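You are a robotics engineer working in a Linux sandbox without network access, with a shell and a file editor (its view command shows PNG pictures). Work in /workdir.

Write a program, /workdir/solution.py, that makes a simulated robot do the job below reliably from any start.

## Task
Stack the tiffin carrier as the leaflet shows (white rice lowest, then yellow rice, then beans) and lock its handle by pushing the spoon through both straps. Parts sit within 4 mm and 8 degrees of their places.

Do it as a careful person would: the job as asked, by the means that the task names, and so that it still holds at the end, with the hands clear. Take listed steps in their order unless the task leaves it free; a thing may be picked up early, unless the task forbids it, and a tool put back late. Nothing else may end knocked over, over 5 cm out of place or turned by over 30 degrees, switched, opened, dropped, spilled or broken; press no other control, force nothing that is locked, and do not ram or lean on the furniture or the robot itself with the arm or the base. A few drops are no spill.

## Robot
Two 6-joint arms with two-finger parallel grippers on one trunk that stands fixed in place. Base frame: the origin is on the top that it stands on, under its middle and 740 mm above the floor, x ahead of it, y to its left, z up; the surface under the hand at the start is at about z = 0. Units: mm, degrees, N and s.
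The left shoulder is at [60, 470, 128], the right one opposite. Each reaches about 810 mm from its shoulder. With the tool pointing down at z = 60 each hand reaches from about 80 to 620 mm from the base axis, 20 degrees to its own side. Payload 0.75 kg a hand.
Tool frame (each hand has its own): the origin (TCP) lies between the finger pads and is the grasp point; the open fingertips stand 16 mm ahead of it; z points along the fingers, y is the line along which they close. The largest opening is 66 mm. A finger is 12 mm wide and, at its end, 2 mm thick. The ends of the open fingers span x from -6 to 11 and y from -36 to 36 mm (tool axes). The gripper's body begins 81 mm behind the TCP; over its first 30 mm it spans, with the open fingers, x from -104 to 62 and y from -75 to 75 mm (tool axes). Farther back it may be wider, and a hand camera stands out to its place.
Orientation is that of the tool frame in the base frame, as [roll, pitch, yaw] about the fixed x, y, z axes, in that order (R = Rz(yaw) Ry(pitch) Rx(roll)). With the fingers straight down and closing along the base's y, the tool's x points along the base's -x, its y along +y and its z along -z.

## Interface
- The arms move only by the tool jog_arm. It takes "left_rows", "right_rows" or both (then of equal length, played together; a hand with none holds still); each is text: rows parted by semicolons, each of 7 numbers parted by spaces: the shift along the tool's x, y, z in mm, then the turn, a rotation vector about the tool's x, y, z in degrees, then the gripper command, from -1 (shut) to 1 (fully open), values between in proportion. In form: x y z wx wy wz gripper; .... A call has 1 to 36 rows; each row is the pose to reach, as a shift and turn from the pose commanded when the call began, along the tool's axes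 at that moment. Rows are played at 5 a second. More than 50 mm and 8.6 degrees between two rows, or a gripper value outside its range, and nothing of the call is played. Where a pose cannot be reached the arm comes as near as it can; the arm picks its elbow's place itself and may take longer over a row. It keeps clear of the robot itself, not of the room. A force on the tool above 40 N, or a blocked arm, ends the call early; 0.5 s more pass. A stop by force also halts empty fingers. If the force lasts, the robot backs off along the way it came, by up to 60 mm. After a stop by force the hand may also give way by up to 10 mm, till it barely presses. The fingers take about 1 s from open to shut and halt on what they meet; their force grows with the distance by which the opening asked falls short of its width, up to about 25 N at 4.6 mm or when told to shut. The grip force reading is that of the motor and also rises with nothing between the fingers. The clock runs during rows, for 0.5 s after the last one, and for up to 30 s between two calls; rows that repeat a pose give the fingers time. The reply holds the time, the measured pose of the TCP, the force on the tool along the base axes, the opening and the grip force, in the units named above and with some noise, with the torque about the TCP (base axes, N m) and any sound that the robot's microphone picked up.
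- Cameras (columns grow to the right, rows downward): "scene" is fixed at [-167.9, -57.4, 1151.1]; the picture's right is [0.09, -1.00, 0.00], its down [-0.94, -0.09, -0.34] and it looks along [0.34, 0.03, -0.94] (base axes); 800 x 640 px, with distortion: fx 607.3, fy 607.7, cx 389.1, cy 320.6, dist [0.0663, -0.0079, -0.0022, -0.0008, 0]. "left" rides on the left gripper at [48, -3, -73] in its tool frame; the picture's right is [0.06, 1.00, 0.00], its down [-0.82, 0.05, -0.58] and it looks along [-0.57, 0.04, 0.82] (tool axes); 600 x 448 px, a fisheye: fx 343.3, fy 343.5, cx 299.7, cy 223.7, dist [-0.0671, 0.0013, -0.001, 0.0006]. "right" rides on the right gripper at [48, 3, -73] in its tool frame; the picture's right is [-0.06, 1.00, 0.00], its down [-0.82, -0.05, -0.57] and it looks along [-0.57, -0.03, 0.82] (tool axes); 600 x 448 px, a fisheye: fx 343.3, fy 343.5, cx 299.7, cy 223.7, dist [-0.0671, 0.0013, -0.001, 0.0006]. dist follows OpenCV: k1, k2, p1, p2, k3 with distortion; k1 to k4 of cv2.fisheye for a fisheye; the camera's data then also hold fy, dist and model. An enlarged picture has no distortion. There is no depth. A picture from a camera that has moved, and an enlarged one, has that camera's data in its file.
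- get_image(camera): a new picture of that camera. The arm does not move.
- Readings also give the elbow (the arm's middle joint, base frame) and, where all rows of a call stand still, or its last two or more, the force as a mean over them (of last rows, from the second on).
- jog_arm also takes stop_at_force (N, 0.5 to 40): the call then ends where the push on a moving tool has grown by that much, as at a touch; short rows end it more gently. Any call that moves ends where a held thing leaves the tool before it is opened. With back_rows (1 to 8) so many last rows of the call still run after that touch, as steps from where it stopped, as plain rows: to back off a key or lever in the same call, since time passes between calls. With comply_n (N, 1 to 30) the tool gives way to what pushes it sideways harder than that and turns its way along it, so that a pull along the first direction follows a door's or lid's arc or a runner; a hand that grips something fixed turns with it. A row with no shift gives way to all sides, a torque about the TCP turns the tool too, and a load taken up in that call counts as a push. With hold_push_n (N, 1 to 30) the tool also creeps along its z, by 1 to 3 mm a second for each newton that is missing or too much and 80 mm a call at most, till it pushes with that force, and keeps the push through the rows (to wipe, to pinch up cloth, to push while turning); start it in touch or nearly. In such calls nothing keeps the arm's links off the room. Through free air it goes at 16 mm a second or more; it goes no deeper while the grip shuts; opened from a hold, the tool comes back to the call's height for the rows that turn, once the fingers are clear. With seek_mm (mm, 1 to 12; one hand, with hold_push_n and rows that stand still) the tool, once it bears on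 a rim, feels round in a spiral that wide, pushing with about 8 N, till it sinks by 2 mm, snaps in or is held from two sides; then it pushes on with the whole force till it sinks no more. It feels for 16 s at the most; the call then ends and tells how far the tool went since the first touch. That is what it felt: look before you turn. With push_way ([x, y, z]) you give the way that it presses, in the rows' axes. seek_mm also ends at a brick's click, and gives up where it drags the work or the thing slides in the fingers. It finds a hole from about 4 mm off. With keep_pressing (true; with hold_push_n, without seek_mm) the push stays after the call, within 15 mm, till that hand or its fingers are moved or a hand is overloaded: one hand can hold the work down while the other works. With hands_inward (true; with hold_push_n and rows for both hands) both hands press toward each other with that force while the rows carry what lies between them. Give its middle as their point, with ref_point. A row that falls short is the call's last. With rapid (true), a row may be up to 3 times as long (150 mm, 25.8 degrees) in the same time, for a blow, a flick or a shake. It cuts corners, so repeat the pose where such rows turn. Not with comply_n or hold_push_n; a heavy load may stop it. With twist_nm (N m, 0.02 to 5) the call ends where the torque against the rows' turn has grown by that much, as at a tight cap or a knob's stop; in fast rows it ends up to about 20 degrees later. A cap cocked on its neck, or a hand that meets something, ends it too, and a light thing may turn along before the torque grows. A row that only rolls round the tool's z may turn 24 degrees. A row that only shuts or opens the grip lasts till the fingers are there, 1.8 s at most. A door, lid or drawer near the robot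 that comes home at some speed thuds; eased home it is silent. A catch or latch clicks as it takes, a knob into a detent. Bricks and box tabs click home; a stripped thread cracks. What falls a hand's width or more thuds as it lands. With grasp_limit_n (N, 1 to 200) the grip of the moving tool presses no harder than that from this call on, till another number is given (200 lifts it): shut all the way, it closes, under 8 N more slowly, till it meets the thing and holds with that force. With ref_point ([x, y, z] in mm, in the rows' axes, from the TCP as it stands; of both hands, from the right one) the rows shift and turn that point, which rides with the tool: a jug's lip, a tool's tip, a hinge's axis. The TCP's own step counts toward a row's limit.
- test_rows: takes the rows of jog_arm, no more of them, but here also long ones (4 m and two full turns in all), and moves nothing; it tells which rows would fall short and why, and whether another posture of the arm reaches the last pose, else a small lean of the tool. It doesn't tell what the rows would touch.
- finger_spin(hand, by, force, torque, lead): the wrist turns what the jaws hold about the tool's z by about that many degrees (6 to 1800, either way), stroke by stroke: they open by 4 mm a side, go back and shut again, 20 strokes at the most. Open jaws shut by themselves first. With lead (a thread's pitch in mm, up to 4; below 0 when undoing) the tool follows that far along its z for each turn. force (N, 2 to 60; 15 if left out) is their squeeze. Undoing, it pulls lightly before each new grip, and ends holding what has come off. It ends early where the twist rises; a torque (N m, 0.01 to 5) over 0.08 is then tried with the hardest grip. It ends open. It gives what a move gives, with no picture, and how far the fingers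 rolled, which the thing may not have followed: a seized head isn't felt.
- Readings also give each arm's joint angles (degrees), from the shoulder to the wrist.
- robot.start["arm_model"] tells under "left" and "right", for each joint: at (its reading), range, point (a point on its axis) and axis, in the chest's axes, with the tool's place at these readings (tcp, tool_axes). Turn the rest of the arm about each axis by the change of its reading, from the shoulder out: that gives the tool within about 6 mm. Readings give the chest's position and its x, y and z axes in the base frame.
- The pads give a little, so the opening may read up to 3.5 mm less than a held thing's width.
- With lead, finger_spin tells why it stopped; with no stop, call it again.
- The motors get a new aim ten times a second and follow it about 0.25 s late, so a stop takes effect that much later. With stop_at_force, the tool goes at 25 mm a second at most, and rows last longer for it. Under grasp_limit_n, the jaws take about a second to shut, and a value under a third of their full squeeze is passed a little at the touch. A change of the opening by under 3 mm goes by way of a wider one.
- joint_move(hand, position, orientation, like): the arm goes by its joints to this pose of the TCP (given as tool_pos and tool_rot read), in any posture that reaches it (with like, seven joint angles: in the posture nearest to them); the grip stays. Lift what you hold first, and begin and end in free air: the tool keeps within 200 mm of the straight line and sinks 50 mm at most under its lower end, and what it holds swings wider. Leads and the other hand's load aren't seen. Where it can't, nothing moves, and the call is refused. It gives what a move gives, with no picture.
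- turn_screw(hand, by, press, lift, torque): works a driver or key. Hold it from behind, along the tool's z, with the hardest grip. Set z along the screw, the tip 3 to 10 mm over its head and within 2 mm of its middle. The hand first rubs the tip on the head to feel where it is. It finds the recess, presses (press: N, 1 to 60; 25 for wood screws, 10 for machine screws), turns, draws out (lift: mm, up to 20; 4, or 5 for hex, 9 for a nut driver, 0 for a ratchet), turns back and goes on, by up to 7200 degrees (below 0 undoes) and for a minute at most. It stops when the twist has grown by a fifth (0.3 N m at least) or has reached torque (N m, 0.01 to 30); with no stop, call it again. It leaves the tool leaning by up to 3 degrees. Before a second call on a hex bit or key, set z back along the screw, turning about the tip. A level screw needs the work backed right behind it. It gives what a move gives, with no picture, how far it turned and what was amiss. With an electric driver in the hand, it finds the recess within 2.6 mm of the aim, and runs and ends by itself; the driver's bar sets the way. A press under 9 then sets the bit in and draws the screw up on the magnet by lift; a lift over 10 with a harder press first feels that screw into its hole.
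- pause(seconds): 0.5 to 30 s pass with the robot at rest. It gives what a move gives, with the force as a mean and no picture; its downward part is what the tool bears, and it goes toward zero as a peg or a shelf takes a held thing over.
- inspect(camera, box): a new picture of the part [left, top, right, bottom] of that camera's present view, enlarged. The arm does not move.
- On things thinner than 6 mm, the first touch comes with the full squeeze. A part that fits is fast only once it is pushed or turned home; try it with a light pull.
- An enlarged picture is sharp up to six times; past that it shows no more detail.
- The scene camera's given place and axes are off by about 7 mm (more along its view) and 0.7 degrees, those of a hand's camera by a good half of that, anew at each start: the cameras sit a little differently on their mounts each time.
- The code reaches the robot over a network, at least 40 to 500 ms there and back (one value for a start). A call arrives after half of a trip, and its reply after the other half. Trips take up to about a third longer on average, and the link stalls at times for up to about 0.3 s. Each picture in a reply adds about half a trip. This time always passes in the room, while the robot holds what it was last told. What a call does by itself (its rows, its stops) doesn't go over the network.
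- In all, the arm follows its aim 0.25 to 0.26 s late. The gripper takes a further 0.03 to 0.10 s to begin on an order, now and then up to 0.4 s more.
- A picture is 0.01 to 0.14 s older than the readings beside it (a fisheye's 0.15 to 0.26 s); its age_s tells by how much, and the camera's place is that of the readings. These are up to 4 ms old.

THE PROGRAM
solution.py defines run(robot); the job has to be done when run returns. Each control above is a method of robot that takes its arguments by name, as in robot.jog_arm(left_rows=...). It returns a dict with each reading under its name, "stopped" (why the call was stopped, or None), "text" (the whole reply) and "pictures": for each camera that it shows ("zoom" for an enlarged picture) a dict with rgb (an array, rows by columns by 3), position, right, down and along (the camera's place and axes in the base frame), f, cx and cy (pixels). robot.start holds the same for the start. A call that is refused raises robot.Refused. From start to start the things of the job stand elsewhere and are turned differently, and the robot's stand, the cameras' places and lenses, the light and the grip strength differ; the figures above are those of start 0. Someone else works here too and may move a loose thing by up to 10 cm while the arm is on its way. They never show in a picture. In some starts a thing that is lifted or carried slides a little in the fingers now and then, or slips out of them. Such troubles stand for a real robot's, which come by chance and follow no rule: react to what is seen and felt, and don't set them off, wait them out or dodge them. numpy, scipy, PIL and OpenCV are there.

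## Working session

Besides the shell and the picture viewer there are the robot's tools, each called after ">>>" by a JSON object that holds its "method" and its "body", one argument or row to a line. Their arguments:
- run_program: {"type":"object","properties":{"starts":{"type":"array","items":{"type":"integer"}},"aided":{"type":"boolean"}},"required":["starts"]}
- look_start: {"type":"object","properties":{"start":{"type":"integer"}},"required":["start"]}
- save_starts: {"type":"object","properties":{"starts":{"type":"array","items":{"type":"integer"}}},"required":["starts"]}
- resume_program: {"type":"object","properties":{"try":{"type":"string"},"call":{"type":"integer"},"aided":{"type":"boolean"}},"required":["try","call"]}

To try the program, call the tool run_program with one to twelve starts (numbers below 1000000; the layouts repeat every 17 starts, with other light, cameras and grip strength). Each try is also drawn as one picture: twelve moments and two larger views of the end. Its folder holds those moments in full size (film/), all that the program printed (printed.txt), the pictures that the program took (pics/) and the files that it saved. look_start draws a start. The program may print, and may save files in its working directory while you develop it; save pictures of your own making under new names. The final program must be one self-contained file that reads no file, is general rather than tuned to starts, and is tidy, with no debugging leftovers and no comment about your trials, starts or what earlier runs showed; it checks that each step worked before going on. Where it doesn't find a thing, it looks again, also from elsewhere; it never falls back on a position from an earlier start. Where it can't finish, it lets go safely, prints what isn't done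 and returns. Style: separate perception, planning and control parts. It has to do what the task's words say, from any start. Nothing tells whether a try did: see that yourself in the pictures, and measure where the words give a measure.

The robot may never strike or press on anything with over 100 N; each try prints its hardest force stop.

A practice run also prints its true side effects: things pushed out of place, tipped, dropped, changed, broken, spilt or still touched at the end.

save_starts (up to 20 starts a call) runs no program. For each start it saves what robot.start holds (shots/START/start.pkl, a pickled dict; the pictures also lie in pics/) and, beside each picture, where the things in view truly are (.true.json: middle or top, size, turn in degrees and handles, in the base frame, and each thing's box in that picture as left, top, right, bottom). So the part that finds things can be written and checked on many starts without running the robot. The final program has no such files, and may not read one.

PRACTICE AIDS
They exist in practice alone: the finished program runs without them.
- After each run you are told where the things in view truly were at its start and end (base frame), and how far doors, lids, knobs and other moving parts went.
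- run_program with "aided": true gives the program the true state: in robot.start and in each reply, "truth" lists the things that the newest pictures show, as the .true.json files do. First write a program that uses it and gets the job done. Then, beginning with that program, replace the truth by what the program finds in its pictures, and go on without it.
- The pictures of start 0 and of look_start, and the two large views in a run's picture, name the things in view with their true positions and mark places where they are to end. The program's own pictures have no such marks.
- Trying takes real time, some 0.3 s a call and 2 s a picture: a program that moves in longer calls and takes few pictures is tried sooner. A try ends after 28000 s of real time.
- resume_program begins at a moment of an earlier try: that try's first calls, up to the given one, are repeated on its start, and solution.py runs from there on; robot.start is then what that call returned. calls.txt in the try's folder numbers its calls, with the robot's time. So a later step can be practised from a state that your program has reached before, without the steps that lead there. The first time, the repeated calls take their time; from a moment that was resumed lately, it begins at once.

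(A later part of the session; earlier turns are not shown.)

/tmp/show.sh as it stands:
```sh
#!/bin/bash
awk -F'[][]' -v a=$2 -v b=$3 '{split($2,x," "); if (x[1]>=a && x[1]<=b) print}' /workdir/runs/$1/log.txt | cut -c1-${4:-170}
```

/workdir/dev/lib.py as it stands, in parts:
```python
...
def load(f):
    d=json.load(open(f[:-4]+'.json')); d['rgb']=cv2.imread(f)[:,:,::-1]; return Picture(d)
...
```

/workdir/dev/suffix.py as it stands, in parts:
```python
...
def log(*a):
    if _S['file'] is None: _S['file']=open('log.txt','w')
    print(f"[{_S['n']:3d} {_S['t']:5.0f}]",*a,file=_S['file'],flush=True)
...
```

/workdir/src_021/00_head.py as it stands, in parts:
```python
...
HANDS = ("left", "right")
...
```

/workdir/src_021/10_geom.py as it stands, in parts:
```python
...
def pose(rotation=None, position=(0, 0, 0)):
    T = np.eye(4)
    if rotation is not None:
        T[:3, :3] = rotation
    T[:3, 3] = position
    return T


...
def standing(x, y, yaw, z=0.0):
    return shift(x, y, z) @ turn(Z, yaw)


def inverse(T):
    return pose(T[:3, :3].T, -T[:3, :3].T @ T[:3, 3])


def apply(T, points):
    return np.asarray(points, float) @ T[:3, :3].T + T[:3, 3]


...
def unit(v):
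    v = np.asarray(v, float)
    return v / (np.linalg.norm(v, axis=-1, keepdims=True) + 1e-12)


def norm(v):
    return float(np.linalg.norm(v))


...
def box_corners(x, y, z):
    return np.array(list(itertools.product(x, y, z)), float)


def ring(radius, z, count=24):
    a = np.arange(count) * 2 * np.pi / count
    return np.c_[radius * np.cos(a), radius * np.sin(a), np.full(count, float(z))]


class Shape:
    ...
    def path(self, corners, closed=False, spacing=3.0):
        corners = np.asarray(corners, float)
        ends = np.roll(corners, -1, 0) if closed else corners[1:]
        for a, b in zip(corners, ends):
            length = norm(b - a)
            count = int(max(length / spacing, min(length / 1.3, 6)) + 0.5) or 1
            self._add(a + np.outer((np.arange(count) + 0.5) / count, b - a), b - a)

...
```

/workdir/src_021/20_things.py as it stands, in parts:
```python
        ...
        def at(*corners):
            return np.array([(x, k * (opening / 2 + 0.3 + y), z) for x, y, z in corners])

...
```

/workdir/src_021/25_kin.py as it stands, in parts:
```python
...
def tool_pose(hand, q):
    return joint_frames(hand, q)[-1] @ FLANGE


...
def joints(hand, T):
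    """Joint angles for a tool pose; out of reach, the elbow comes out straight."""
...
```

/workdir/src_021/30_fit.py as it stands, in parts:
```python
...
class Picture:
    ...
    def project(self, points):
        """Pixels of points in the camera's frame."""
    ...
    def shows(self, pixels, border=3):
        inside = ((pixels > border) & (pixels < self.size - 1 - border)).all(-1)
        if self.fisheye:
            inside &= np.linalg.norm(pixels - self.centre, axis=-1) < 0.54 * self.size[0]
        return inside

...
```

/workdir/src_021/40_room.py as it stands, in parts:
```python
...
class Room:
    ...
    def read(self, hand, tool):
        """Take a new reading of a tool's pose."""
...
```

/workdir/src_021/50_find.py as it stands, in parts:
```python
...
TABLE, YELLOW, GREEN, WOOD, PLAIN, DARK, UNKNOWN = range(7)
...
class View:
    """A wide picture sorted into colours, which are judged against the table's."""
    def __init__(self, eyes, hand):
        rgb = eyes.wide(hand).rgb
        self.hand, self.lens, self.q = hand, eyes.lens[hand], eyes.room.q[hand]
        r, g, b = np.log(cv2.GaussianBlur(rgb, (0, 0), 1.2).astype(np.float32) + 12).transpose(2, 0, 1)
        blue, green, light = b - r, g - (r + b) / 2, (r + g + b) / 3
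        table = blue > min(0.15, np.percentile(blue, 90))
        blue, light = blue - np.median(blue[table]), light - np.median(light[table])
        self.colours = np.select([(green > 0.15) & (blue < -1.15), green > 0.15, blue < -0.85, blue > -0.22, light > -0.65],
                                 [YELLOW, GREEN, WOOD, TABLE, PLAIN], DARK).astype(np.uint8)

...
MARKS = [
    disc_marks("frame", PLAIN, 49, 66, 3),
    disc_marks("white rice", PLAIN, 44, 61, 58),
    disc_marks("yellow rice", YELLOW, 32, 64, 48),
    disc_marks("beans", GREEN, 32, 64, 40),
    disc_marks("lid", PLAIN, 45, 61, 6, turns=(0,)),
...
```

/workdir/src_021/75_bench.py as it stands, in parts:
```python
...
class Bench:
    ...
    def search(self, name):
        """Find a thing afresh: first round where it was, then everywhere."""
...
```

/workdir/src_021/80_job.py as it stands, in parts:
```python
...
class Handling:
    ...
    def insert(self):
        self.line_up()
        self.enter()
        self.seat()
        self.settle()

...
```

View /tmp/m.png

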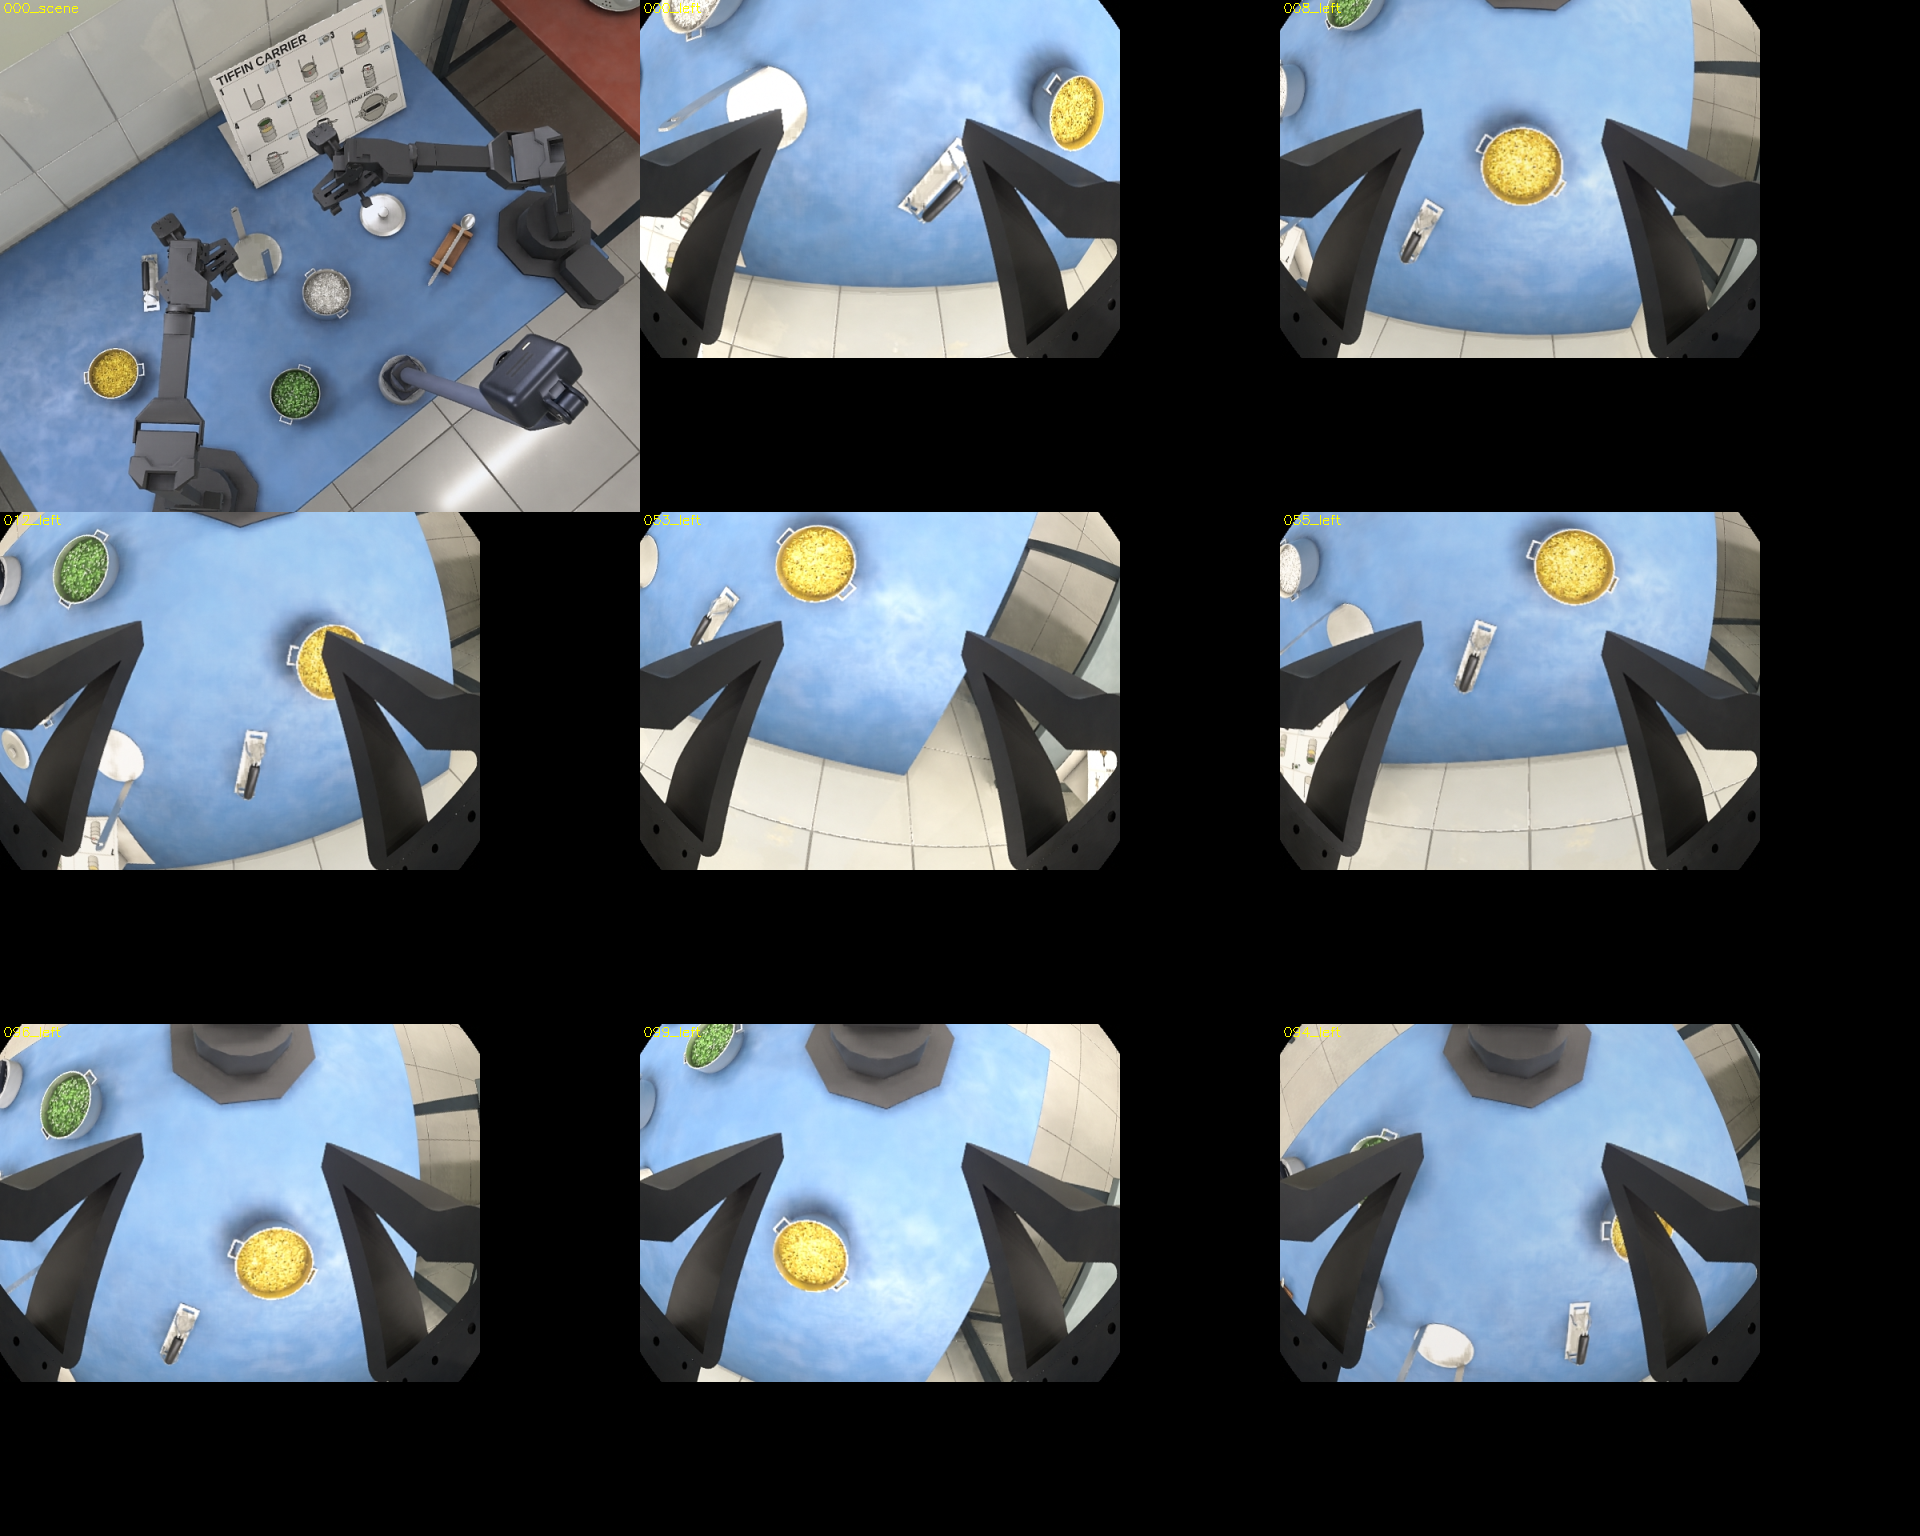

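```bash
cd /workdir && cat dev/lib.py | head -60; cat runs/021_start103/pics/008_left.json | head -c 600; echo; cat src/40_room.py
```

```text
import glob, json, pickle, os, sys
_src=''.join(open(f).read() for f in sorted(glob.glob('/workdir/src/*.py')))
exec(compile(_src,'solution_all','exec'),globals())
def load(f):
    d=json.load(open(f[:-4]+'.json')); d['rgb']=cv2.imread(f)[:,:,::-1]; return Picture(d)
def overlay(pic,fits,scale=1):
    im=cv2.resize(pic.rgb[:,:,::-1],None,fx=scale,fy=scale,interpolation=cv2.INTER_CUBIC).copy()
    for shape,T,bl in fits:
        s=EdgeSearch(pic,shape,T,bl,np.eye(6)*1e-4)
        if not s.count: continue
        for p,w in zip(s.pixels,s.support(np.zeros(6))):
            c=tuple(int(v) for v in ((p+0.5)*scale-0.5)*16)
            cv2.circle(im,c,18,(0,255,0) if w>0.35 else (0,0,255),-1,cv2.LINE_AA,4)
    return im
def mont(ims,cols,out,sc=1):
    ims=[cv2.resize(i,None,fx=sc,fy=sc,interpolation=cv2.INTER_AREA) for i in ims] if sc!=1 else ims
    H=max(i.shape[0] for i in ims);W=max(i.shape[1] for i in ims)
    M=np.zeros(((len(ims)+cols-1)//cols*H,cols*W,3),np.uint8)
    for k,i in enumerate(ims):
        r,c=divmod(k,cols); M[r*H:r*H+i.shape[0],c*W:c*W+i.shape[1]]=i
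    cv2.imwrite(out,M)
np.set_printoptions(precision=2,suppress=True,linewidth=180)
{"position": [271.0, 465.5, 384.8], "right": [-0.0628, 0.9978, 0.0204], "down": [0.9405, 0.0523, 0.3359], "along": [0.3341, 0.0403, -0.9417], "f": 343.3, "cx": 299.7, "cy": 223.7, "fy": 343.5, "dist": [-0.0671, 0.0013, -0.001, 0.0006], "model": "fisheye", "age_s": 0.187}
# ----------------------------------------------------------------------------
# Perception: the state of the room
# ----------------------------------------------------------------------------

def variance(*sigmas):
    return np.diag(np.square(np.ravel(sigmas)))


def about(T, spread):
    """A covariance of steps in frame T, as one of steps in T's parent."""
    return carry_step(T) @ spread @ carry_step(T).T


def level(T, spread):
    """A covariance of steps along the base's axes, as one of steps in frame T."""
    return about(pose(T[:3, :3].T), spread)


def read_pose(reply, hand):
    rotation = Rotation.from_euler("xyz", reply[hand + "_tool_rot"], degrees=True)
    return pose(rotation.as_matrix(), reply[hand + "_tool_pos"])


MOVED = variance(12, 12, 0, 0, 0, 8)      # a thing shoved along the table


class Room:
    """Kalman filter over the poses of the things and the errors of the arms.

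    Each arm's true joints differ from their readings by a fixed offset and a
    play that changes with posture, and its camera sits off its given mount.
    A thing's pose is kept in the base frame, or in what carries it: a hand or the frame.
    """

    OFFSET = variance(1.2, 1.2, 1.2, 2.0, 2.0, 4.0)
    PLAY = variance(0.4, 0.4, 0.4, 0.6, 0.6, 0.8)
    MOUNT = variance(4.0, 4.0, 4.0, 0.5, 0.5, 0.5)
    FIT_FLOOR = variance(0.25, 0.25, 0.25, 0.2, 0.2, 0.2)

    def __init__(self, start):
        keys = [(hand, kind) for hand in HANDS for kind in ("offset", "play", "mount")] + list(SHAPES)
        self.slot = {key: slice(6 * i, 6 * i + 6) for i, key in enumerate(keys)}
        self.cov = np.zeros((6 * len(keys),) * 2)
        self.poses, self.holder = {}, {}
        self.q, self.offset, self.play, self.mount, self.given_mount, self.opening = {}, {}, {}, {}, {}, {}
        for hand in HANDS:
            tool = read_pose(start, hand)
            self.q[hand], self.offset[hand], self.play[hand] = joints(hand, tool), np.zeros(6), np.zeros(6)
            self.mount[hand] = self.given_mount[hand] = inverse(tool) @ Picture(start["pictures"][hand]).given_pose
            self.opening[hand] = start[hand + "_grip_width"]
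            for kind, spread in (("offset", self.OFFSET), ("play", self.PLAY), ("mount", self.MOUNT)):
                self.loosen((hand, kind), spread)

    def loosen(self, key, spread):
        self.cov[self.slot[key], self.slot[key]] += spread

    def read(self, hand, tool):
        """Take a new reading of a tool's pose."""
        q = joints(hand, tool)
        moved, self.q[hand] = np.abs(q - self.q[hand]), q
        keep, slot = np.exp(-norm(moved) / 80), self.slot[hand, "play"]
        self.play[hand] = self.play[hand] * keep
        self.cov[slot] *= keep
        self.cov[:, slot] *= keep
        self.loosen((hand, "play"), self.PLAY * (1 - keep ** 2) + variance(np.minimum(moved, 0.3) / 2))

    def read_reply(self, reply):
        for hand in HANDS:
            self.read(hand, read_pose(reply, hand))
            self.opening[hand] = max(reply[hand + "_grip_width"], 0)

    def joints(self, hand):
        return self.q[hand] + self.offset[hand] + self.play[hand]

    def tool(self, hand):
        return tool_pose(hand, self.joints(hand))

    def camera(self, hand):
        return self.tool(hand) @ self.mount[hand]

    def pose(self, name):
        if name in HANDS:
            return self.tool(name)
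        return self.pose(self.holder[name]) @ self.poses[name] if name in self.holder else self.poses[name]

    def body(self, name):
        """Shape and pose of a thing, or of the fingers of a hand."""
        return (finger_shape(round(self.opening[name])) if name in HANDS else SHAPES[name]), self.pose(name)

    def skin(self, name):
        return apply(self.pose(name), SHAPES[name].skin)

    def stack(self):
        """The parts that ride in the frame, the lowest first."""
        return [part.name for part in PARTS if self.holder.get(part.name) == "frame"]

    def things(self, but=()):
        return [self.body(name) for name in self.poses if name not in but] + [(STAND, np.eye(4))]

    def arm(self, hand):
        return arm_bodies(hand, self.joints(hand), self.opening[hand])

    def _rates(self, name):
        """How the state's errors move a thing or a hand, as a step in the base frame."""
        rates = self._rates(self.holder[name]) if name in self.holder else np.zeros((6, len(self.cov)))
        if name in HANDS:
            rates[:, self.slot[name, "offset"]] = joint_steps(name, self.joints(name))
            rates[:, self.slot[name, "play"]] = rates[:, self.slot[name, "offset"]]
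        else:
            rates[:, self.slot[name]] = carry_step(self.pose(name))
        return rates

    def _seen_rates(self, hand, name):
        rates = self._rates(name) - self._rates(hand)
        rates[:, self.slot[hand, "mount"]] -= carry_step(self.camera(hand))
        return carry_step(inverse(self.pose(name))) @ rates

    def spread(self, hand, name):
        """Covariance of a thing's pose as a hand's camera should see it."""
        H = self._seen_rates(hand, name)
        return H @ self.cov @ H.T

    def _blockers(self, hand, name):
        """What may hide a thing from a hand's camera, in that camera's frame."""
        bodies = [(*body, 0.6) for body in self.things(but=(name, "leaflet", "block"))]
        bodies += [(*body, 3.0) for body in self.arm(other(hand))]
        if name != hand:
            bodies.append((*self.body(hand), 1.5))
        back = inverse(self.camera(hand))
        shape, T = self.body(name)
        middle, radius = apply(back @ T, (shape.low + shape.high) / 2), norm(shape.high - shape.low) / 2
        near = []
        for shape, T, margin in bodies:
            centre = apply(back @ T, (shape.low + shape.high) / 2)
            nearest = middle * np.clip(centre @ middle / (middle @ middle), 0, 1)
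            if norm(centre - nearest) < radius + norm(shape.high - shape.low) / 2:
                near.append((shape, back @ T, margin))
        return near

    def fit(self, hand, name, picture, spread):
        """Fit a thing in a hand's picture, within a spread round where it is believed to be."""
        shape, T = self.body(name)
        spread = spread + variance([0.4] * 3 + [0.3] * 3)
        return Fit([picture], shape, inverse(self.camera(hand)) @ T, spread, self._blockers(hand, name))

    def update(self, hand, name, fit):
        """Take in where a hand's camera has seen a thing."""
        soften = np.linalg.inv(np.eye(6) + fit.information @ about(shift(*fit.points.mean(0)), self.FIT_FLOOR))
        information, pull = soften @ fit.information, soften @ fit.pull
        applied = np.zeros(len(self.cov))
        for _ in range(3):
            H = self._seen_rates(hand, name)
            gain = self.cov @ H.T @ np.linalg.inv(np.eye(6) + information @ H @ self.cov @ H.T)
            miss = to_step(inverse(self.pose(name)) @ self.camera(hand) @ fit.T) + H @ applied
            total = gain @ (information @ miss + pull)
            self._correct(total - applied)
            applied = total
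        self.cov -= gain @ information @ H @ self.cov
        self.cov = (self.cov + self.cov.T) / 2

    def _correct(self, change):
        for hand in HANDS:
            self.offset[hand] = self.offset[hand] + change[self.slot[hand, "offset"]]
            self.play[hand] = self.play[hand] + change[self.slot[hand, "play"]]
            self.mount[hand] = self.mount[hand] @ from_step(change[self.slot[hand, "mount"]])
        for name in self.poses:
            self.poses[name] = self.poses[name] @ from_step(change[self.slot[name]])

    def put(self, name, T, spread):
        """Start afresh with a thing that stands at T."""
        self.forget(name)
        self.poses[name] = T
        self.loosen(name, spread)

    def forget(self, name):
        self.poses.pop(name, None)
        self.holder.pop(name, None)
        self.cov[self.slot[name]] = 0
        self.cov[:, self.slot[name]] = 0

    def hand_over(self, name, holder):
        """From now on a thing goes with a hand, with the frame or with nothing."""
        T = self.pose(name)
        F = np.eye(len(self.cov))
        F[self.slot[name]] = carry_step(inverse(T)) @ (self._rates(name) - (self._rates(holder) if holder else 0))
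        self.cov = F @ self.cov @ F.T
        self.holder.pop(name, None)
        self.poses[name] = inverse(self.pose(holder)) @ T if holder else T
        if holder:
            self.holder[name] = holder


class Eyes:
    """Takes pictures with the hand cameras and keeps the room up to date with them."""

    GOOD_FIT, UNLIKELY = 0.42, 4.2

    def __init__(self, robot, room):
        self.robot, self.room = robot, room
        self.lens = {hand: Picture(robot.start["pictures"][hand]) for hand in HANDS}

    def _taken(self, hand, data):
        picture = Picture(data)
        self.room.read(hand, picture.given_pose @ inverse(self.room.given_mount[hand]))
        return picture

    def wide(self, hand):
        return self._taken(hand, self.robot.get_image(camera=hand)["pictures"][hand])

    def zoom(self, hand, points, margin):
        """An enlarged picture round the points, or None if they are out of view."""
        lens = self.lens[hand]
        seen = apply(inverse(self.room.camera(hand)), points)
        pixels = lens.project(seen)
        inside = lens.shows(pixels, -40)
        if inside.mean() < 0.2:
            return None
        pad = margin * lens.focal[0] / np.linalg.norm(seen[inside], axis=1).mean()
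        low, high = pixels[inside].min(0) - pad, pixels[inside].max(0) + pad
        middle, half = (low + high) / 2, np.maximum((high - low) / 2, 45)
        low, high = np.clip(middle - half, 0, lens.size - 41), np.clip(middle + half, 40, lens.size - 1)
        box = [int(v) for v in (*low, *high)]
        return self._taken(hand, self.robot.inspect(camera=hand, box=box)["pictures"]["zoom"])

    def measure(self, hand, name, picture, jolts=()):
        """Update a thing from a picture. `jolts` tells how far things may have been knocked since."""
        room = self.room
        fit = room.fit(hand, name, picture, room.spread(hand, name))
        knocked = next((key for key in (name, room.holder.get(name)) if key in jolts), None)
        unlikely = fit.surprise > self.UNLIKELY
        if knocked and (unlikely or fit.quality < self.GOOD_FIT + 0.25):
            trial = copy.deepcopy(room)
            trial.loosen(knocked, jolts[knocked])
            wider = trial.fit(hand, name, picture, trial.spread(hand, name))
            if wider.quality > max(fit.quality + (-0.05 if unlikely else 0.08), self.GOOD_FIT):
                room.loosen(knocked, jolts[knocked])
                fit = wider
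        if fit.quality < self.GOOD_FIT or fit.count < 40:
            return False
        room.update(hand, name, fit)
        return True

    def look(self, hand, names, focus=None, margin=12.0, jolts=()):
        """Zoom in on the focus points, or else on the first thing, and return the things that were seen."""
        picture = focus is not None and self.zoom(hand, focus, margin) or self.zoom(hand, self.room.skin(names[0]), margin)
        return [name for name in names if picture and self.measure(hand, name, picture, jolts)]

    def calibrate(self, hand):
        """Find where the camera sits from its view of the open fingertips."""
        picture = self._taken(hand, self.robot.inspect(camera=hand, box=[150, 70, 450, 370])["pictures"]["zoom"])
        return self.measure(hand, hand, picture)
```

```bash
cd /workdir/dev && ls; ls ../shots | wc -l; cat > t_colour.py <<'EOF'
from lib import *
import re
rows=[]
for d in sorted(glob.glob('/workdir/runs/0*')):
    if not os.path.exists(d+'/log.txt') or not os.path.exists(d+'/pics/000_left.json'): continue
    t=open(d+'/log.txt').read()
    m=re.search(r"\[ *(\d+) +\d+\] == found (\{.*\})",t); o=re.search(r"== offsets (\{.*\})",t)
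    if not m or not o: continue
    found=eval(m.group(2)); off=eval(o.group(1),{'array':np.array}); last=int(m.group(1))
    if d.endswith('103'): found['yellow rice']=[381,474,0,61]
    for hand in HANDS:
        fs=[f for f in sorted(glob.glob(d+f'/pics/*_{hand}.png')) if 0<int(os.path.basename(f)[:3])<=last+12]
        if not fs: continue
        ax=dict(left=([0.06,1,0],[-0.82,0.05,-0.58],[48,-3,-73]),right=([-0.06,1,0],[-0.82,-0.05,-0.57],[48,3,-73]))[hand]
        r=unit(np.array(ax[0],float)); dn=np.array(ax[1],float); dn=unit(dn-r*(r@dn)); M=pose(np.c_[r,dn,np.cross(r,dn)],ax[2])
        for f in fs[:5]:
            p=load(f); q=joints(hand,p.given_pose@inverse(M)); C=tool_pose(hand,q+off[hand])@M
            rr,g,b=np.log(cv2.GaussianBlur(p.rgb,(0,0),1.2).astype(np.float32)+12).transpose(2,0,1)
            blue,green,light=b-rr,g-(rr+b)/2,(rr+g+b)/3
            table=blue>min(0.15,np.percentile(blue,90))
            tb,tg,tl=np.median(blue[table]),np.median(green[table]),np.median(light[table])
            for name,z,rad in (('yellow rice',48,22),('beans',40,22),('white rice',56,22),('lid',6,33),('frame',3,25),('block',14,0)):
                if name not in found: continue
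                T=standing(found[name][0],found[name][1],found[name][3])
                P=apply(T,ring(rad,z,24) if rad else box_corners(np.linspace(-25,25,8),(-15,15),(z,)))
                px=p.project(apply(inverse(C),P))
                if not p.shows(px).all() or np.linalg.norm(P-C[:3,3],axis=1).max()>650: continue
                c,w=px.round().astype(int).T
                if np.percentile(light[w,c]-tl,20)<-0.9 and name!='beans' or np.median(light[w,c]-tl)<-1.1: continue
                rows.append((os.path.basename(d),hand,os.path.basename(f),name,tb,tg,tl,*(np.median(v[w,c]) for v in (blue,green,light)),*np.median(p.rgb[w,c],0)))
pickle.dump(rows,open('/tmp/colour.pkl','wb'))
for name in ('yellow rice','beans','white rice','lid','frame','block'):
    A=np.array([r[4:] for r in rows if r[3]==name]); print(name,len(A))
    for lab,v in (('blue-tb',A[:,3]-A[:,0]),('blue',A[:,3]),('green',A[:,4]),('green-tg',A[:,4]-A[:,1]),('light-tl',A[:,5]-A[:,2]),('tb',A[:,0]),('tg',A[:,1])): print('  ',lab.ljust(9),np.percentile(v,[0,1,5,50,95,99,100]))
for r in rows:
    if r[0].endswith('103') and r[3] in('yellow rice','beans','block'): print(r[1:4],np.array(r[4:]))
EOF
python3 t_colour.py
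```

```text
Ts.pkl
a.png
b.png
chk_found.py
dim_frame.pkl
dim_handle.pkl
dim_lid.pkl
dim_spoon.pkl
dim_tier.pkl
err.py
faults.py
fing.py
fing2.py
he.py
kin.py
layouts.py
lib.py
m0.png
m1.png
m2.png
meas.py
meas2.py
models0.py
mont.py
r2.py
rect.py
suffix.py
t_base.py
t_cls.py
t_col.py
t_col2.py
t_ends.py
t_fallen.py
t_fallen2.py
t_find.py
t_fric.py
t_kin.py
t_lag.py
t_leaf.py
t_leaf2.py
t_plan.py
t_plan2.py
t_refit.py
t_route.py
t_route2.py
t_spoon.py
t_why.py
truth.py
23
yellow rice 292
   blue-tb   [-1.65 -1.63 -1.61 -1.51 -1.25 -0.5  -0.42]
   blue      [-1.31 -1.3  -1.25 -1.11 -0.86 -0.03  0.  ]
   green     [0.   0.02 0.29 0.38 0.43 0.45 0.46]
   green-tg  [-0.    0.01  0.29  0.37  0.4   0.44  0.45]
   light-tl  [-0.85 -0.8  -0.23 -0.09  0.06  0.17  0.2 ]
   tb        [0.24 0.25 0.29 0.39 0.48 0.5  0.51]
   tg        [-0.01 -0.    0.    0.02  0.03  0.04  0.04]
beans 479
   blue-tb   [-0.75 -0.73 -0.71 -0.65 -0.44 -0.42 -0.4 ]
   blue      [-0.48 -0.45 -0.38 -0.25 -0.04  0.02  0.06]
   green     [-0.02 -0.    0.01  0.34  0.42  0.44  0.46]
   green-tg  [-0.   -0.    0.    0.32  0.41  0.42  0.44]
   light-tl  [-1.09 -1.09 -1.04 -0.41 -0.25 -0.17 -0.04]
   tb        [0.22 0.25 0.29 0.39 0.48 0.5  0.53]
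   tg        [-0.02 -0.01 -0.01  0.01  0.03  0.04  0.04]
white rice 327
   blue-tb   [-0.57 -0.56 -0.55 -0.51 -0.41 -0.35 -0.32]
   blue      [-0.26 -0.24 -0.21 -0.11 -0.02  0.01  0.04]
   green     [-0.02 -0.01  0.    0.03  0.04  0.05  0.05]
   green-tg  [-0.02 -0.01 -0.    0.01  0.02  0.03  0.03]
   light-tl  [-0.88 -0.84 -0.71  0.32  0.44  0.49  0.61]
   tb        [0.22 0.25 0.27 0.39 0.49 0.51 0.53]
   tg        [-0.02 -0.02 -0.01  0.01  0.03  0.04  0.04]
lid 275
   blue-tb   [-0.59 -0.58 -0.56 -0.51 -0.39 -0.33 -0.14]
   blue      [-0.27 -0.25 -0.21 -0.12 -0.02  0.01  0.15]
   green     [-0.01 -0.    0.01  0.03  0.05  0.06  0.07]
   green-tg  [-0.02 -0.01 -0.    0.02  0.03  0.03  0.04]
   light-tl  [-0.79 -0.73  0.03  0.25  0.46  0.54  0.61]
   tb        [0.24 0.26 0.27 0.37 0.47 0.5  0.53]
   tg        [-0.02 -0.01 -0.01  0.01  0.03  0.04  0.04]
frame 365
   blue-tb   [-0.59 -0.59 -0.56 -0.5  -0.35 -0.32 -0.24]
   blue      [-0.27 -0.24 -0.21 -0.1   0.    0.03  0.07]
   green     [-0.01 -0.01  0.    0.03  0.05  0.06  0.07]
   green-tg  [-0.03 -0.02 -0.01  0.01  0.03  0.04  0.04]
   light-tl  [-0.86 -0.79 -0.5   0.22  0.52  0.58  0.66]
   tb        [0.24 0.25 0.28 0.39 0.48 0.5  0.53]
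   tg        [-0.02 -0.01 -0.    0.01  0.03  0.04  0.04]
block 307
   blue-tb   [-1.15 -1.11 -1.05 -0.71 -0.23 -0.19 -0.02]
   blue      [-0.87 -0.79 -0.71 -0.32  0.16  0.21  0.32]
   green     [-0.05 -0.04 -0.02  0.    0.03  0.04  0.05]
   green-tg  [-0.04 -0.04 -0.03 -0.01  0.01  0.02  0.03]
   light-tl  [-0.83 -0.58 -0.31 -0.12  0.15  0.22  0.3 ]
   tb        [0.24 0.26 0.27 0.38 0.49 0.52 0.53]
   tg        [-0.02 -0.02 -0.01  0.01  0.03  0.04  0.04]
('left', '008_left.png', 'yellow rice') [  0.39   0.01   5.27  -0.74   0.28   5.25 236.5  215.   102.  ]
('left', '012_left.png', 'beans') [  0.39   0.01   5.28  -0.29   0.39   4.88 128.   168.    93.  ]
('left', '019_left.png', 'yellow rice') [  0.4    0.01   5.31  -0.79   0.3    5.24 250.5  222.   105.  ]
('left', '019_left.png', 'beans') [  0.4    0.01   5.31  -0.24   0.35   4.87 103.   146.5   89.  ]
('left', '025_left.png', 'yellow rice') [  0.39   0.     5.33  -0.74   0.29   5.25 251.5  228.5  118.5 ]
('left', '025_left.png', 'beans') [  0.39   0.     5.33  -0.29   0.4    4.98 132.5  178.5   93.5 ]
('left', '030_left.png', 'beans') [  0.37   0.     5.34  -0.25   0.35   4.87 106.5  150.    79.5 ]
('right', '037_right.png', 'block') [  0.41  -0.01   5.19  -0.49  -0.01   4.99 174.   129.    98.5 ]
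('right', '041_right.png', 'block') [  0.4   -0.01   5.28  -0.48  -0.02   5.09 196.5  148.5  115.  ]
('right', '045_right.png', 'beans') [  0.41  -0.01   5.3   -0.2    0.32   4.91 121.5  158.    95.  ]
('right', '045_right.png', 'block') [  0.41  -0.01   5.3   -0.5   -0.02   5.1  203.5  151.5  116.5 ]
('right', '048_right.png', 'beans') [  0.4   -0.01   5.18  -0.18   0.3    4.66  91.5  116.    76.5 ]
('right', '048_right.png', 'block') [  0.4   -0.01   5.18  -0.42  -0.03   5.03 179.5  139.5  115.5 ]
```

```bash
cd /workdir/dev && cat > t_marks.py <<'EOF'
# scores of the colour marks at the true places, for old and new colour borders
from lib import *
import re
def classify(rgb,new):
    r, g, b = np.log(cv2.GaussianBlur(rgb, (0, 0), 1.2).astype(np.float32) + 12).transpose(2, 0, 1)
    blue, green, light = b - r, g - (r + b) / 2, (r + g + b) / 3
    table = blue > min(0.15, np.percentile(blue, 90))
    blue, light = blue - np.median(blue[table]), light - np.median(light[table])
    if new==0: c=[(green > 0.15) & (blue < -1.15), green > 0.15, blue < -0.85, blue > -0.22, light > -0.65]
    elif new==1: c=[(green > 0.15) & (green+blue/2 < -0.16), green > 0.15, blue < -0.74, blue > -0.22, light > -0.65]
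    else: c=[(green > 0.12) & (green+blue/2 < -0.19), green > 0.12, blue < -0.68, blue > -0.19, light > -0.65]
    return np.select(c,[YELLOW, GREEN, WOOD, TABLE, PLAIN], DARK).astype(np.uint8)
res={}
for d in sorted(glob.glob('/workdir/runs/0*')):
    if not os.path.exists(d+'/log.txt') or not os.path.exists(d+'/pics/000_left.json'): continue
    t=open(d+'/log.txt').read()
    m=re.search(r"\[ *(\d+) +\d+\] == found (\{.*\})",t); o=re.search(r"== offsets (\{.*\})",t)
    if not m or not o: continue
    found=eval(m.group(2)); off=eval(o.group(1),{'array':np.array}); last=int(m.group(1))
    if d.endswith('103'): found['yellow rice']=[381,474,0,61]
    for hand in HANDS:
        fs=[f for f in sorted(glob.glob(d+f'/pics/*_{hand}.png')) if 0<int(os.path.basename(f)[:3])<=last+12]
        ax=dict(left=([0.06,1,0],[-0.82,0.05,-0.58],[48,-3,-73]),right=([-0.06,1,0],[-0.82,-0.05,-0.57],[48,3,-73]))[hand]
        r=unit(np.array(ax[0],float)); dn=np.array(ax[1],float); dn=unit(dn-r*(r@dn)); M=pose(np.c_[r,dn,np.cross(r,dn)],ax[2])
        for f in fs[:5]:
            p=load(f); q=joints(hand,p.given_pose@inverse(M)); C=tool_pose(hand,q+off[hand])@M
            for new in range(3):
                v=View.__new__(View); v.lens=p; v.colours=classify(p.rgb,new)
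                for mk in MARKS[:-1]:
                    if mk.name not in found: continue
                    x,y,_,yaw=found[mk.name]
                    D=np.array([(a,b,0) for a in range(-24,25,4) for b in range(-24,25,4)],float)
                    sc=np.ones(len(D))
                    for P,col in mk.groups:
                        c=v.at(apply(inverse(C),apply(standing(x,y,yaw),P)[None]+D[:,None]))
                        sc*=np.isin(c,col).sum(1)/np.maximum((c<mk.blind).sum(1),0.8*len(P))
                    res.setdefault((mk.name,os.path.basename(d),hand),np.zeros(3))
                    e=res[mk.name,os.path.basename(d),hand]; e[new]=max(e[new],sc.max())
for mk in MARKS[:-1]:
    runs=sorted({k[1] for k in res if k[0]==mk.name})
    A=np.array([np.max([res.get((mk.name,r,h),np.zeros(3)) for h in HANDS],0) for r in runs])
    print(mk.name,len(A)); 
    for new in range(3): print('   ',new,np.sort(A[:,new])[:8],np.median(A[:,new]).round(2),runs[A[:,new].argmin()])
EOF
time python3 t_marks.py
```

```text
frame 80
    0 [0.88 0.88 0.88 0.88 0.88 0.88 0.89 0.9 ] 0.96 014_start0
    1 [0.88 0.88 0.88 0.88 0.88 0.88 0.89 0.9 ] 0.96 014_start0
    2 [0.88 0.88 0.88 0.9  0.92 0.92 0.92 0.92] 0.96 015_start10
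white rice 80
    0 [0.78 0.83 0.92 0.92 0.92 0.92 0.92 0.94] 1.0 014_start0
    1 [0.78 0.83 0.92 0.92 0.92 0.92 0.92 0.94] 1.0 014_start0
    2 [0.78 0.83 0.92 0.92 0.92 0.92 0.92 0.92] 0.96 014_start0
yellow rice 80
    0 [0.8  0.92 0.92 0.95 0.96 0.96 0.96 0.96] 1.0 021_start103
    1 [0.92 0.95 0.96 0.96 0.99 0.99 1.   1.  ] 1.0 021_start97
    2 [0.88 0.92 0.95 0.96 0.96 0.96 0.96 0.96] 1.0 018_start46
beans 80
    0 [0.96 0.96 1.   1.   1.   1.   1.   1.  ] 1.0 017_start17
    1 [0.96 0.96 1.   1.   1.   1.   1.   1.  ] 1.0 017_start17
    2 [0.92 0.92 0.96 0.96 0.96 0.96 0.96 0.96] 1.0 017_start17
lid 80
    0 [0.83 0.83 0.83 0.88 0.9  0.99 1.   1.  ] 1.0 014_start13
    1 [0.83 0.83 0.83 0.88 0.9  0.99 1.   1.  ] 1.0 014_start13
    2 [0.83 0.83 0.83 0.88 0.9  0.99 1.   1.  ] 1.0 014_start13
handle 80
    0 [0.94 0.95 1.   1.   1.   1.   1.   1.  ] 1.0 016_start12
    1 [0.94 0.95 1.   1.   1.   1.   1.   1.  ] 1.0 016_start12
    2 [0.9  0.9  0.94 0.94 0.94 0.95 0.95 1.  ] 1.0 016_start7
spoon 80
    0 [0.88 0.88 0.88 0.95 1.   1.   1.   1.  ] 1.0 014_start15
    1 [0.88 0.88 0.88 0.9  1.   1.   1.   1.  ] 1.0 014_start15
    2 [0.78 0.88 0.88 0.88 1.   1.   1.   1.  ] 1.0 014_start15
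real	0m42.489s
user	0m38.645s
sys	0m4.687s
```

```bash
cd /workdir && /tmp/show.sh 021_start100 43 68 190
```

```text
[ 43    78]  move r 24 want[-99.94  -9.97   7.1   -0.26 -11.89  -0.29] miss[ 0.28 -0.24 -0.24 -0.38  0.3  -0.56] xyz[-1.3 -0.1  2.2] sag[ 0.13 -0.64 -0.63 -0.26  0.31 -0.29] F[3. 1. 4.] w65.
[ 44    82]  move l 15 want[-43.07  35.44 -28.6   -0.14  -6.81  14.07] miss[-0.18  1.14 -0.56 -0.18  0.32 -0.37] xyz[ 0.8 -3.3 -5.5] sag[-0.28  0.01 -0.78 -0.04  0.02 -0.32] F[-5.  5. -4.] w
[ 45    86]  move l 15 want[-33.64  26.69 -21.9    0.07  -5.66  11.42] miss[-0.21 -0.01  0.14  0.2  -0.62 -0.15] xyz[-0.8 -2.  -0.6] sag[-0.11 -1.09 -0.19  0.18 -0.32  0.08] F[-0. -1.  2.] w
[ 46    86]    fit l white rice  q0.80 n271 d[-0.8 -1.9  0.4 -0.4 -0.1  0. ] sd[6.  7.  6.5 0.8 1.1 1.2]
[ 47    89]  move l  6 want[ 0.15  0.59  7.78  0.08 -8.09  0.09] miss[ 0.07 -0.08  0.36 -0.09 -0.04  0.07] xyz[ 0.1  1.3 -1.1] sag[ 0.11 -0.93 -0.61 -0.1   0.45  0.27] F[-0. -2.  1.] w22.3
[ 48    89]    fit l white rice  q0.67 n278 d[ 0.5 -0.4 -0.2 -0.  -0.1  0.1] sd[2.5 2.7 3.  0.5 0.6 0.6]
[ 48    89] == close_on white rice
[ 49    91]  move l  4 want[-0.05  1.21  2.94  0.06 -4.38 -0.14] miss[ 0.08  0.19 -0.6  -0.12  0.52  0.2 ] xyz[ 0.5 -0.5  1.3] sag[ 0.01 -0.75 -1.22 -0.02  0.59  0.17] F[-0. -0.  2.] w22.3
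[ 50    91]    fit l white rice  q0.66 n274 d[-0.1 -0.2  0.   0.  -0.1  0.1] sd[1.8 1.7 2.4 0.4 0.5 0.4]
[ 50    91]    wide l white rice  q0.66 n274 d[-0.1 -0.2 -0.   0.  -0.1  0.1]
[ 51    93]  jaws left 0 -> 2.1
[ 52    96]  move l  9 want[ 0.   -1.34 -5.83 -0.    7.17  0.01] miss[-0.04  1.36 -0.57  0.05  0.78  0.03] xyz[-0.5  1.2 -9.8] sag[ 0.01 -0.75 -1.22 -0.02  0.59  0.17] F[-0.  0. -7.] w2.1
[ 53    96]    fit l white rice  q0.64 n246 d[ 1.5  1.  -0.1  0.5 -0.1  2.1] sd[1.3 1.2 1.7 1.5 1.6 1.5]
[ 53    96]    wide l white rice  q0.64 n246 d[ 1.5  1.1 -0.   0.6 -0.2  2.1]
[ 53    96] == insert white rice
[ 53    96] == line_up white rice
[ 53    96] == post_watcher white rice
[ 54   102]  move r 18 want[ 24.42  30.53 -32.89  16.24   2.23 -41.71] miss[-0.48  0.72  0.25  0.4   0.19  0.3 ] xyz[ 2.2 -1.2 -5.7] sag[-0.27 -0.1  -0.66  0.32  0.13  0.24] F[-7. -3. -5.] w
[ 55   107]  move r 18 want[ 24.85  29.75 -33.07  15.8    2.04 -41.93] miss[-0.02  0.46 -0.71 -0.14  0.16 -0.08] xyz[ 1.5  0.6 -1. ] sag[ 0.18 -0.78 -0.91 -0.07 -0.04 -0.06] F[-2. -2.  1.] w
[ 56   107]    fit r frame       q0.72 n668 d[ 3.   1.3  3.8  0.3 -0.1  0.3] sd[10.7  7.7  7.8  0.9  1.3  1.3]
[ 57   107]    fit l white rice  q0.60 n247 d[ 0.1  0.2 -0.1  0.2 -0.1  0.1] sd[0.6 0.6 0.6 0.5 0.6 0.3]
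[ 57   107]    wide l white rice  q0.60 n247 d[ 0.2  0.3 -0.   0.3 -0.1  0.1]
[ 58   113]  move l  9 want[  0.   -26.65  34.35   0.    -7.7   -0.03] miss[-0.27 -0.05  0.05  0.06 -0.34 -0.3 ] xyz[-1.6 -1.3  0.1] sag[ 0.08 -1.66 -0.72 -0.04 -0.03  0.17] F[ 2. -9. -3.] w
[ 59   115]  move l  4 want[ 0.22 -6.05  0.27  0.11  5.51  6.59] miss[ 0.36 -0.01 -0.03 -0.09  0.55  0.23] xyz[1.7 2.3 0.3] sag[ 0.38 -1.58 -0.81 -0.04  0.34  0.44] F[ 1. -6. -4.] w1.9
[ 60   115]    fit l white rice  q0.29 n246 d[-0.2  0.4  0.1  0.1 -0.4 -0.1] sd[0.5 0.4 0.5 0.4 0.5 0.3]
[ 60   115]    wide l white rice  q0.66 n244 d[-0.8  0.9 -6.8  0.9  0.3  0.7]
[ 61   120] STOPPED time: 119.6
left_elbow: [58.1, 477.1, 435.2]
right_joint angles: [48.4, 39.5, 0.0, 29.9, 33.3, 110.5, -83.1]
[ 62   121] == TROUBLE the left arm was stopped: stopped in row 13 (left hand): the held thing left the tool; the commanded pose is now the measured one
[ 62   121] == recover white rice
[ 62   121] == release white rice 24.0
[ 63   122]  jaws left 22 -> 22.2
[ 64   124]  move l  5 want[-0.1   1.37 -6.2   0.04  4.83  0.01] miss[ 0.   -0.17 -0.41  0.16  0.42  0.06] xyz[0.1 1.6 2.9] sag[ 0.01 -0.75 -1.22 -0.02  0.59  0.17] F[-0.  5. -5.] w22.2
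[ 65   126]  move l  2 want[ 0.    1.22 -4.35  0.03  3.14  0.08] miss[ 0.07 -0.03 -0.14 -0.07  0.11  0.1 ] xyz[0.  0.4 0.8] sag[ 0.01 -0.57 -0.8  -0.17  0.17  0.11] F[-0.  4. -5.] w22.2
[ 66   126] == identify None [ 92.  142.4]  white rice: n373 0.30 0.30 0.19 0.19
[ 67   126] == identify None [ 92.  142.4]  white rice: n345 0.42 0.33 0.32 0.26
[ 67   126] == search  white rice
[ 67   126] == park  left
[ 68   136]  move l 16 want[ 37.85  -5.96  10.96  -0.74  -3.89 -27.76] miss[-0.21  0.01 -0.64 -0.25  0.31 -0.11] xyz[-1.1 -1.5  3.1] sag[-0.05 -0.34 -1.   -0.19  0.24 -0.07] F[ 2. -2.  3.] w
```

```bash
cd /workdir && python3 - <<'EOF'
import sys; sys.path.insert(0,'/tmp'); from ed import sub
sub('50_find.py','''        self.colours = np.select([(green > 0.15) & (blue < -1.15), green > 0.15, blue < -0.85, blue > -0.22, light > -0.65],
                                 [YELLOW, GREEN, WOOD, TABLE, PLAIN], DARK).astype(np.uint8)''','''        food, warm = green > 0.15, green + blue / 2 < -0.16
        self.colours = np.select([food & warm, food, blue < -0.77, blue > -0.22, light > -0.65],
                                 [YELLOW, GREEN, WOOD, TABLE, PLAIN], DARK).astype(np.uint8)''')
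EOF
cat /tmp/slips.py; cat /tmp/slide2.py; grep -l "left the tool" runs/*/log.txt
```

```text
import sys,glob,re
for d in sorted(glob.glob('runs/01[5-9]_*')+glob.glob('runs/02*')):
    try: L=open(d+'/log.txt').read().split('\n')
    except OSError: continue
    last=''; tj=0; nj=0
    for i,l in enumerate(L):
        m=re.match(r'\[\s*(\d+)\s+(\d+)\]',l)
        if not m: continue
        if ' jaws ' in l and ' 0 ->' in l: tj=int(m[2]); nj=int(m[1])
        if 'TROUBLE' in l and ('left the tool' in l or 'not held as' in l or 'has left' in l):
            pos=[x for x in L[max(i-12,0):i] if 'tool_pos' in x]
            print(d[5:],m[1],'dt',int(m[2])-tj,'dn',int(m[1])-nj,'|',last,'|',l[22:70].replace('arm was stopped: stopped in',''),pos[-1] if pos else '')
        if '==' in l and 'TROUBLE' not in l and 'park' not in l: last=l[15:45]
import sys; sys.path.insert(0,'/workdir/dev')
from lib import *
np.set_printoptions(precision=1)
for d in sorted(glob.glob('/workdir/runs/01[6-9]_*')+glob.glob('/workdir/runs/02*')):
    if len(sys.argv)>1 and not os.path.basename(d).startswith(sys.argv[1]): continue
    try: fits,_=pickle.load(open(d+'/log.pkl','rb'))
    except Exception: continue
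    runs=[]; prev=None
    for f in fits:
        held=[(n,h) for n,h in f['holder'].items() if h in HANDS]
        if not held: prev=None; continue
        n,h=held[0]
        G=inverse(f['poses'][n])@tool_pose(h,f['joints'][h])
        if prev!=n: runs.append((n,[]))
        prev=n
        tip=apply(G,FINGERTIP); top={'white rice':58,'yellow rice':50,'beans':42,'lid':24,'handle':50.3,'spoon':0}[n]
        runs[-1][1].append((f['n'],top-tip[2],f['poses'][n][2,3]))
    out=[]
    for n,r in runs:
        dep=np.array([x[1] for x in r])
        if n!='spoon' and dep[0]-dep.min()>2.5:
            s=f'{n[:5]} {dep[0]:.0f}'; last=dep[0]
            for k,(c,v,z) in enumerate(r):
                if abs(v-last)>1.6: s+=f'>{v:.0f}(k{k},z{z:.0f})'; last=v
            out.append(s+f' end z{r[-1][2]:.0f}')
    if out: print(d[-11:],' | '.join(out))
runs/015_start14/log.txt
runs/016_start1/log.txt
runs/016_start13/log.txt
runs/016_start14/log.txt
runs/016_start9/log.txt
runs/017_start16/log.txt
runs/017_start20/log.txt
runs/017_start28/log.txt
runs/017_start48/log.txt
runs/018_start16/log.txt
runs/018_start51/log.txt
runs/019_start68/log.txt
runs/019_start73/log.txt
runs/019_start75/log.txt
runs/019_start79/log.txt
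runs/020_start86/log.txt
runs/020_start93/log.txt
runs/020_start94/log.txt
runs/020_start95/log.txt
runs/021_start100/log.txt
runs/021_start105/log.txt
runs/021_start108/log.txt
```

```bash
cd /workdir && /tmp/show.sh 021_start108 46 53 170; echo; /tmp/show.sh 021_start108 76 82 170; echo; grep -n "STOPPED" runs/021_start105/log.txt | cut -c1-80
```

```text
[ 46    83]  move r  4 want[-0.07  2.88  2.45  0.05 -4.95 -0.49] miss[ 0.14 -0.41  0.53  0.26 -0.31  0.15] xyz[-2.3 -0.5  0.2] sag[-0.02 -1.05  0.23  0.15 -0.21 -0.3 ] F[
[ 47    83]    fit r white rice  q0.77 n269 d[0.  0.6 0.  0.1 0.  0.1] sd[2.1 1.8 1.7 0.4 0.5 0.5]
[ 48    86]  jaws right 0 -> 3.0
[ 49    88]  move r  9 want[-0.   -3.95 -4.09 -0.02  8.03  0.04] miss[-0.05 -0.26  1.61  0.11 -0.62 -0.09] xyz[-4.  -5.6 -6. ] sag[-0.02 -1.05  0.23  0.15 -0.21 -0.3 ] F[
[ 50    88]    fit r white rice  q0.19 n257 d[-1.7  1.4 -0.7 -0.9 -2.   0.1] sd[1.4 1.2 1.7 1.5 1.6 1.5]
[ 50    88]    wide r white rice  q0.23 n206 d[  7.    1.3  -0.3  -0.1 -11.2   2.6]
[ 51    88]    fit r white rice  q0.14 n245 d[-1.3  0.4 -0.3  0.2 -2.1  0.5] sd[1.4 1.2 1.7 1.5 1.6 1.5]
[ 51    88]    wide r white rice  q0.70 n244 d[ -3.1 -14.9 -22.7 -15.8   0.4   3.3]
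[ 51    88] == TROUBLE the white rice has slid toward the fingertips
[ 51    88] == recover white rice
[ 51    88] == set_down white rice
[ 52    92] STOPPED time: 92.0
right_joint angles: [47.9, 9.0, 0.0, 103.8, 10.6, 78.6, -39.4]
[ 53    93] == TROUBLE the right arm was stopped: stopped in row 8 (right hand): the held thing left the tool; the commanded pose is now the measured one
[ 53    93] == recover white rice
[ 53    93] == release white rice 24.0

[ 76   170]  move r  6 want[-0.03  3.74  5.59 -0.03 -9.21 -0.21] miss[-0.21  0.13 -0.21 -0.11  0.13  0.04] xyz[ 1.5 -0.3  0.3] sag[-0.47 -0.56 -0.46  0.12 -0.03 -0.36] F[
[ 77   170]    fit r white rice  q0.73 n243 d[ 0.3  0.3  0.1 -0.1  0.1  0.1] sd[2.4 2.3 2.  0.5 0.5 0.6]
[ 77   170] == close_on white rice
[ 78   173]  move r  4 want[ 0.23  2.99  2.99 -0.01 -6.07 -0.03] miss[-0.28  0.21  0.01 -0.07 -0.2  -0.18] xyz[ 1.5 -0.8 -1.1] sag[-0.34 -0.69 -0.21  0.16 -0.21 -0.45] F[
[ 79   173]    fit r white rice  q0.73 n266 d[-0.2  0.1  0.2  0.1  0.1  0. ] sd[1.9 1.8 1.9 0.4 0.4 0.5]
[ 80   175]  jaws right 0 -> 3.0
[ 81   178]  move r  9 want[-0.   -4.58 -4.4   0.03  8.98 -0.06] miss[-0.    0.05  0.24  0.26 -0.02 -0.4 ] xyz[-1.5 -0.6 -1.4] sag[-0.34 -0.69 -0.21  0.16 -0.21 -0.45] F[
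[ 81   178] == TROUBLE the white rice is not held as it should be
[ 81   178] == recover white rice
[ 81   178] == release white rice 24.0
[ 82   180]  jaws right 22 -> 22.0
right_joint angles: [76.0, 36.1, 0.0, 79.7, -24.7, 71.5, -63.9]
right_joint angles: [76.5, 35.8, 0.0, 80.2, -26.7, 69.1, -63.1]

56:[ 49    90] STOPPED time: 89.7
```

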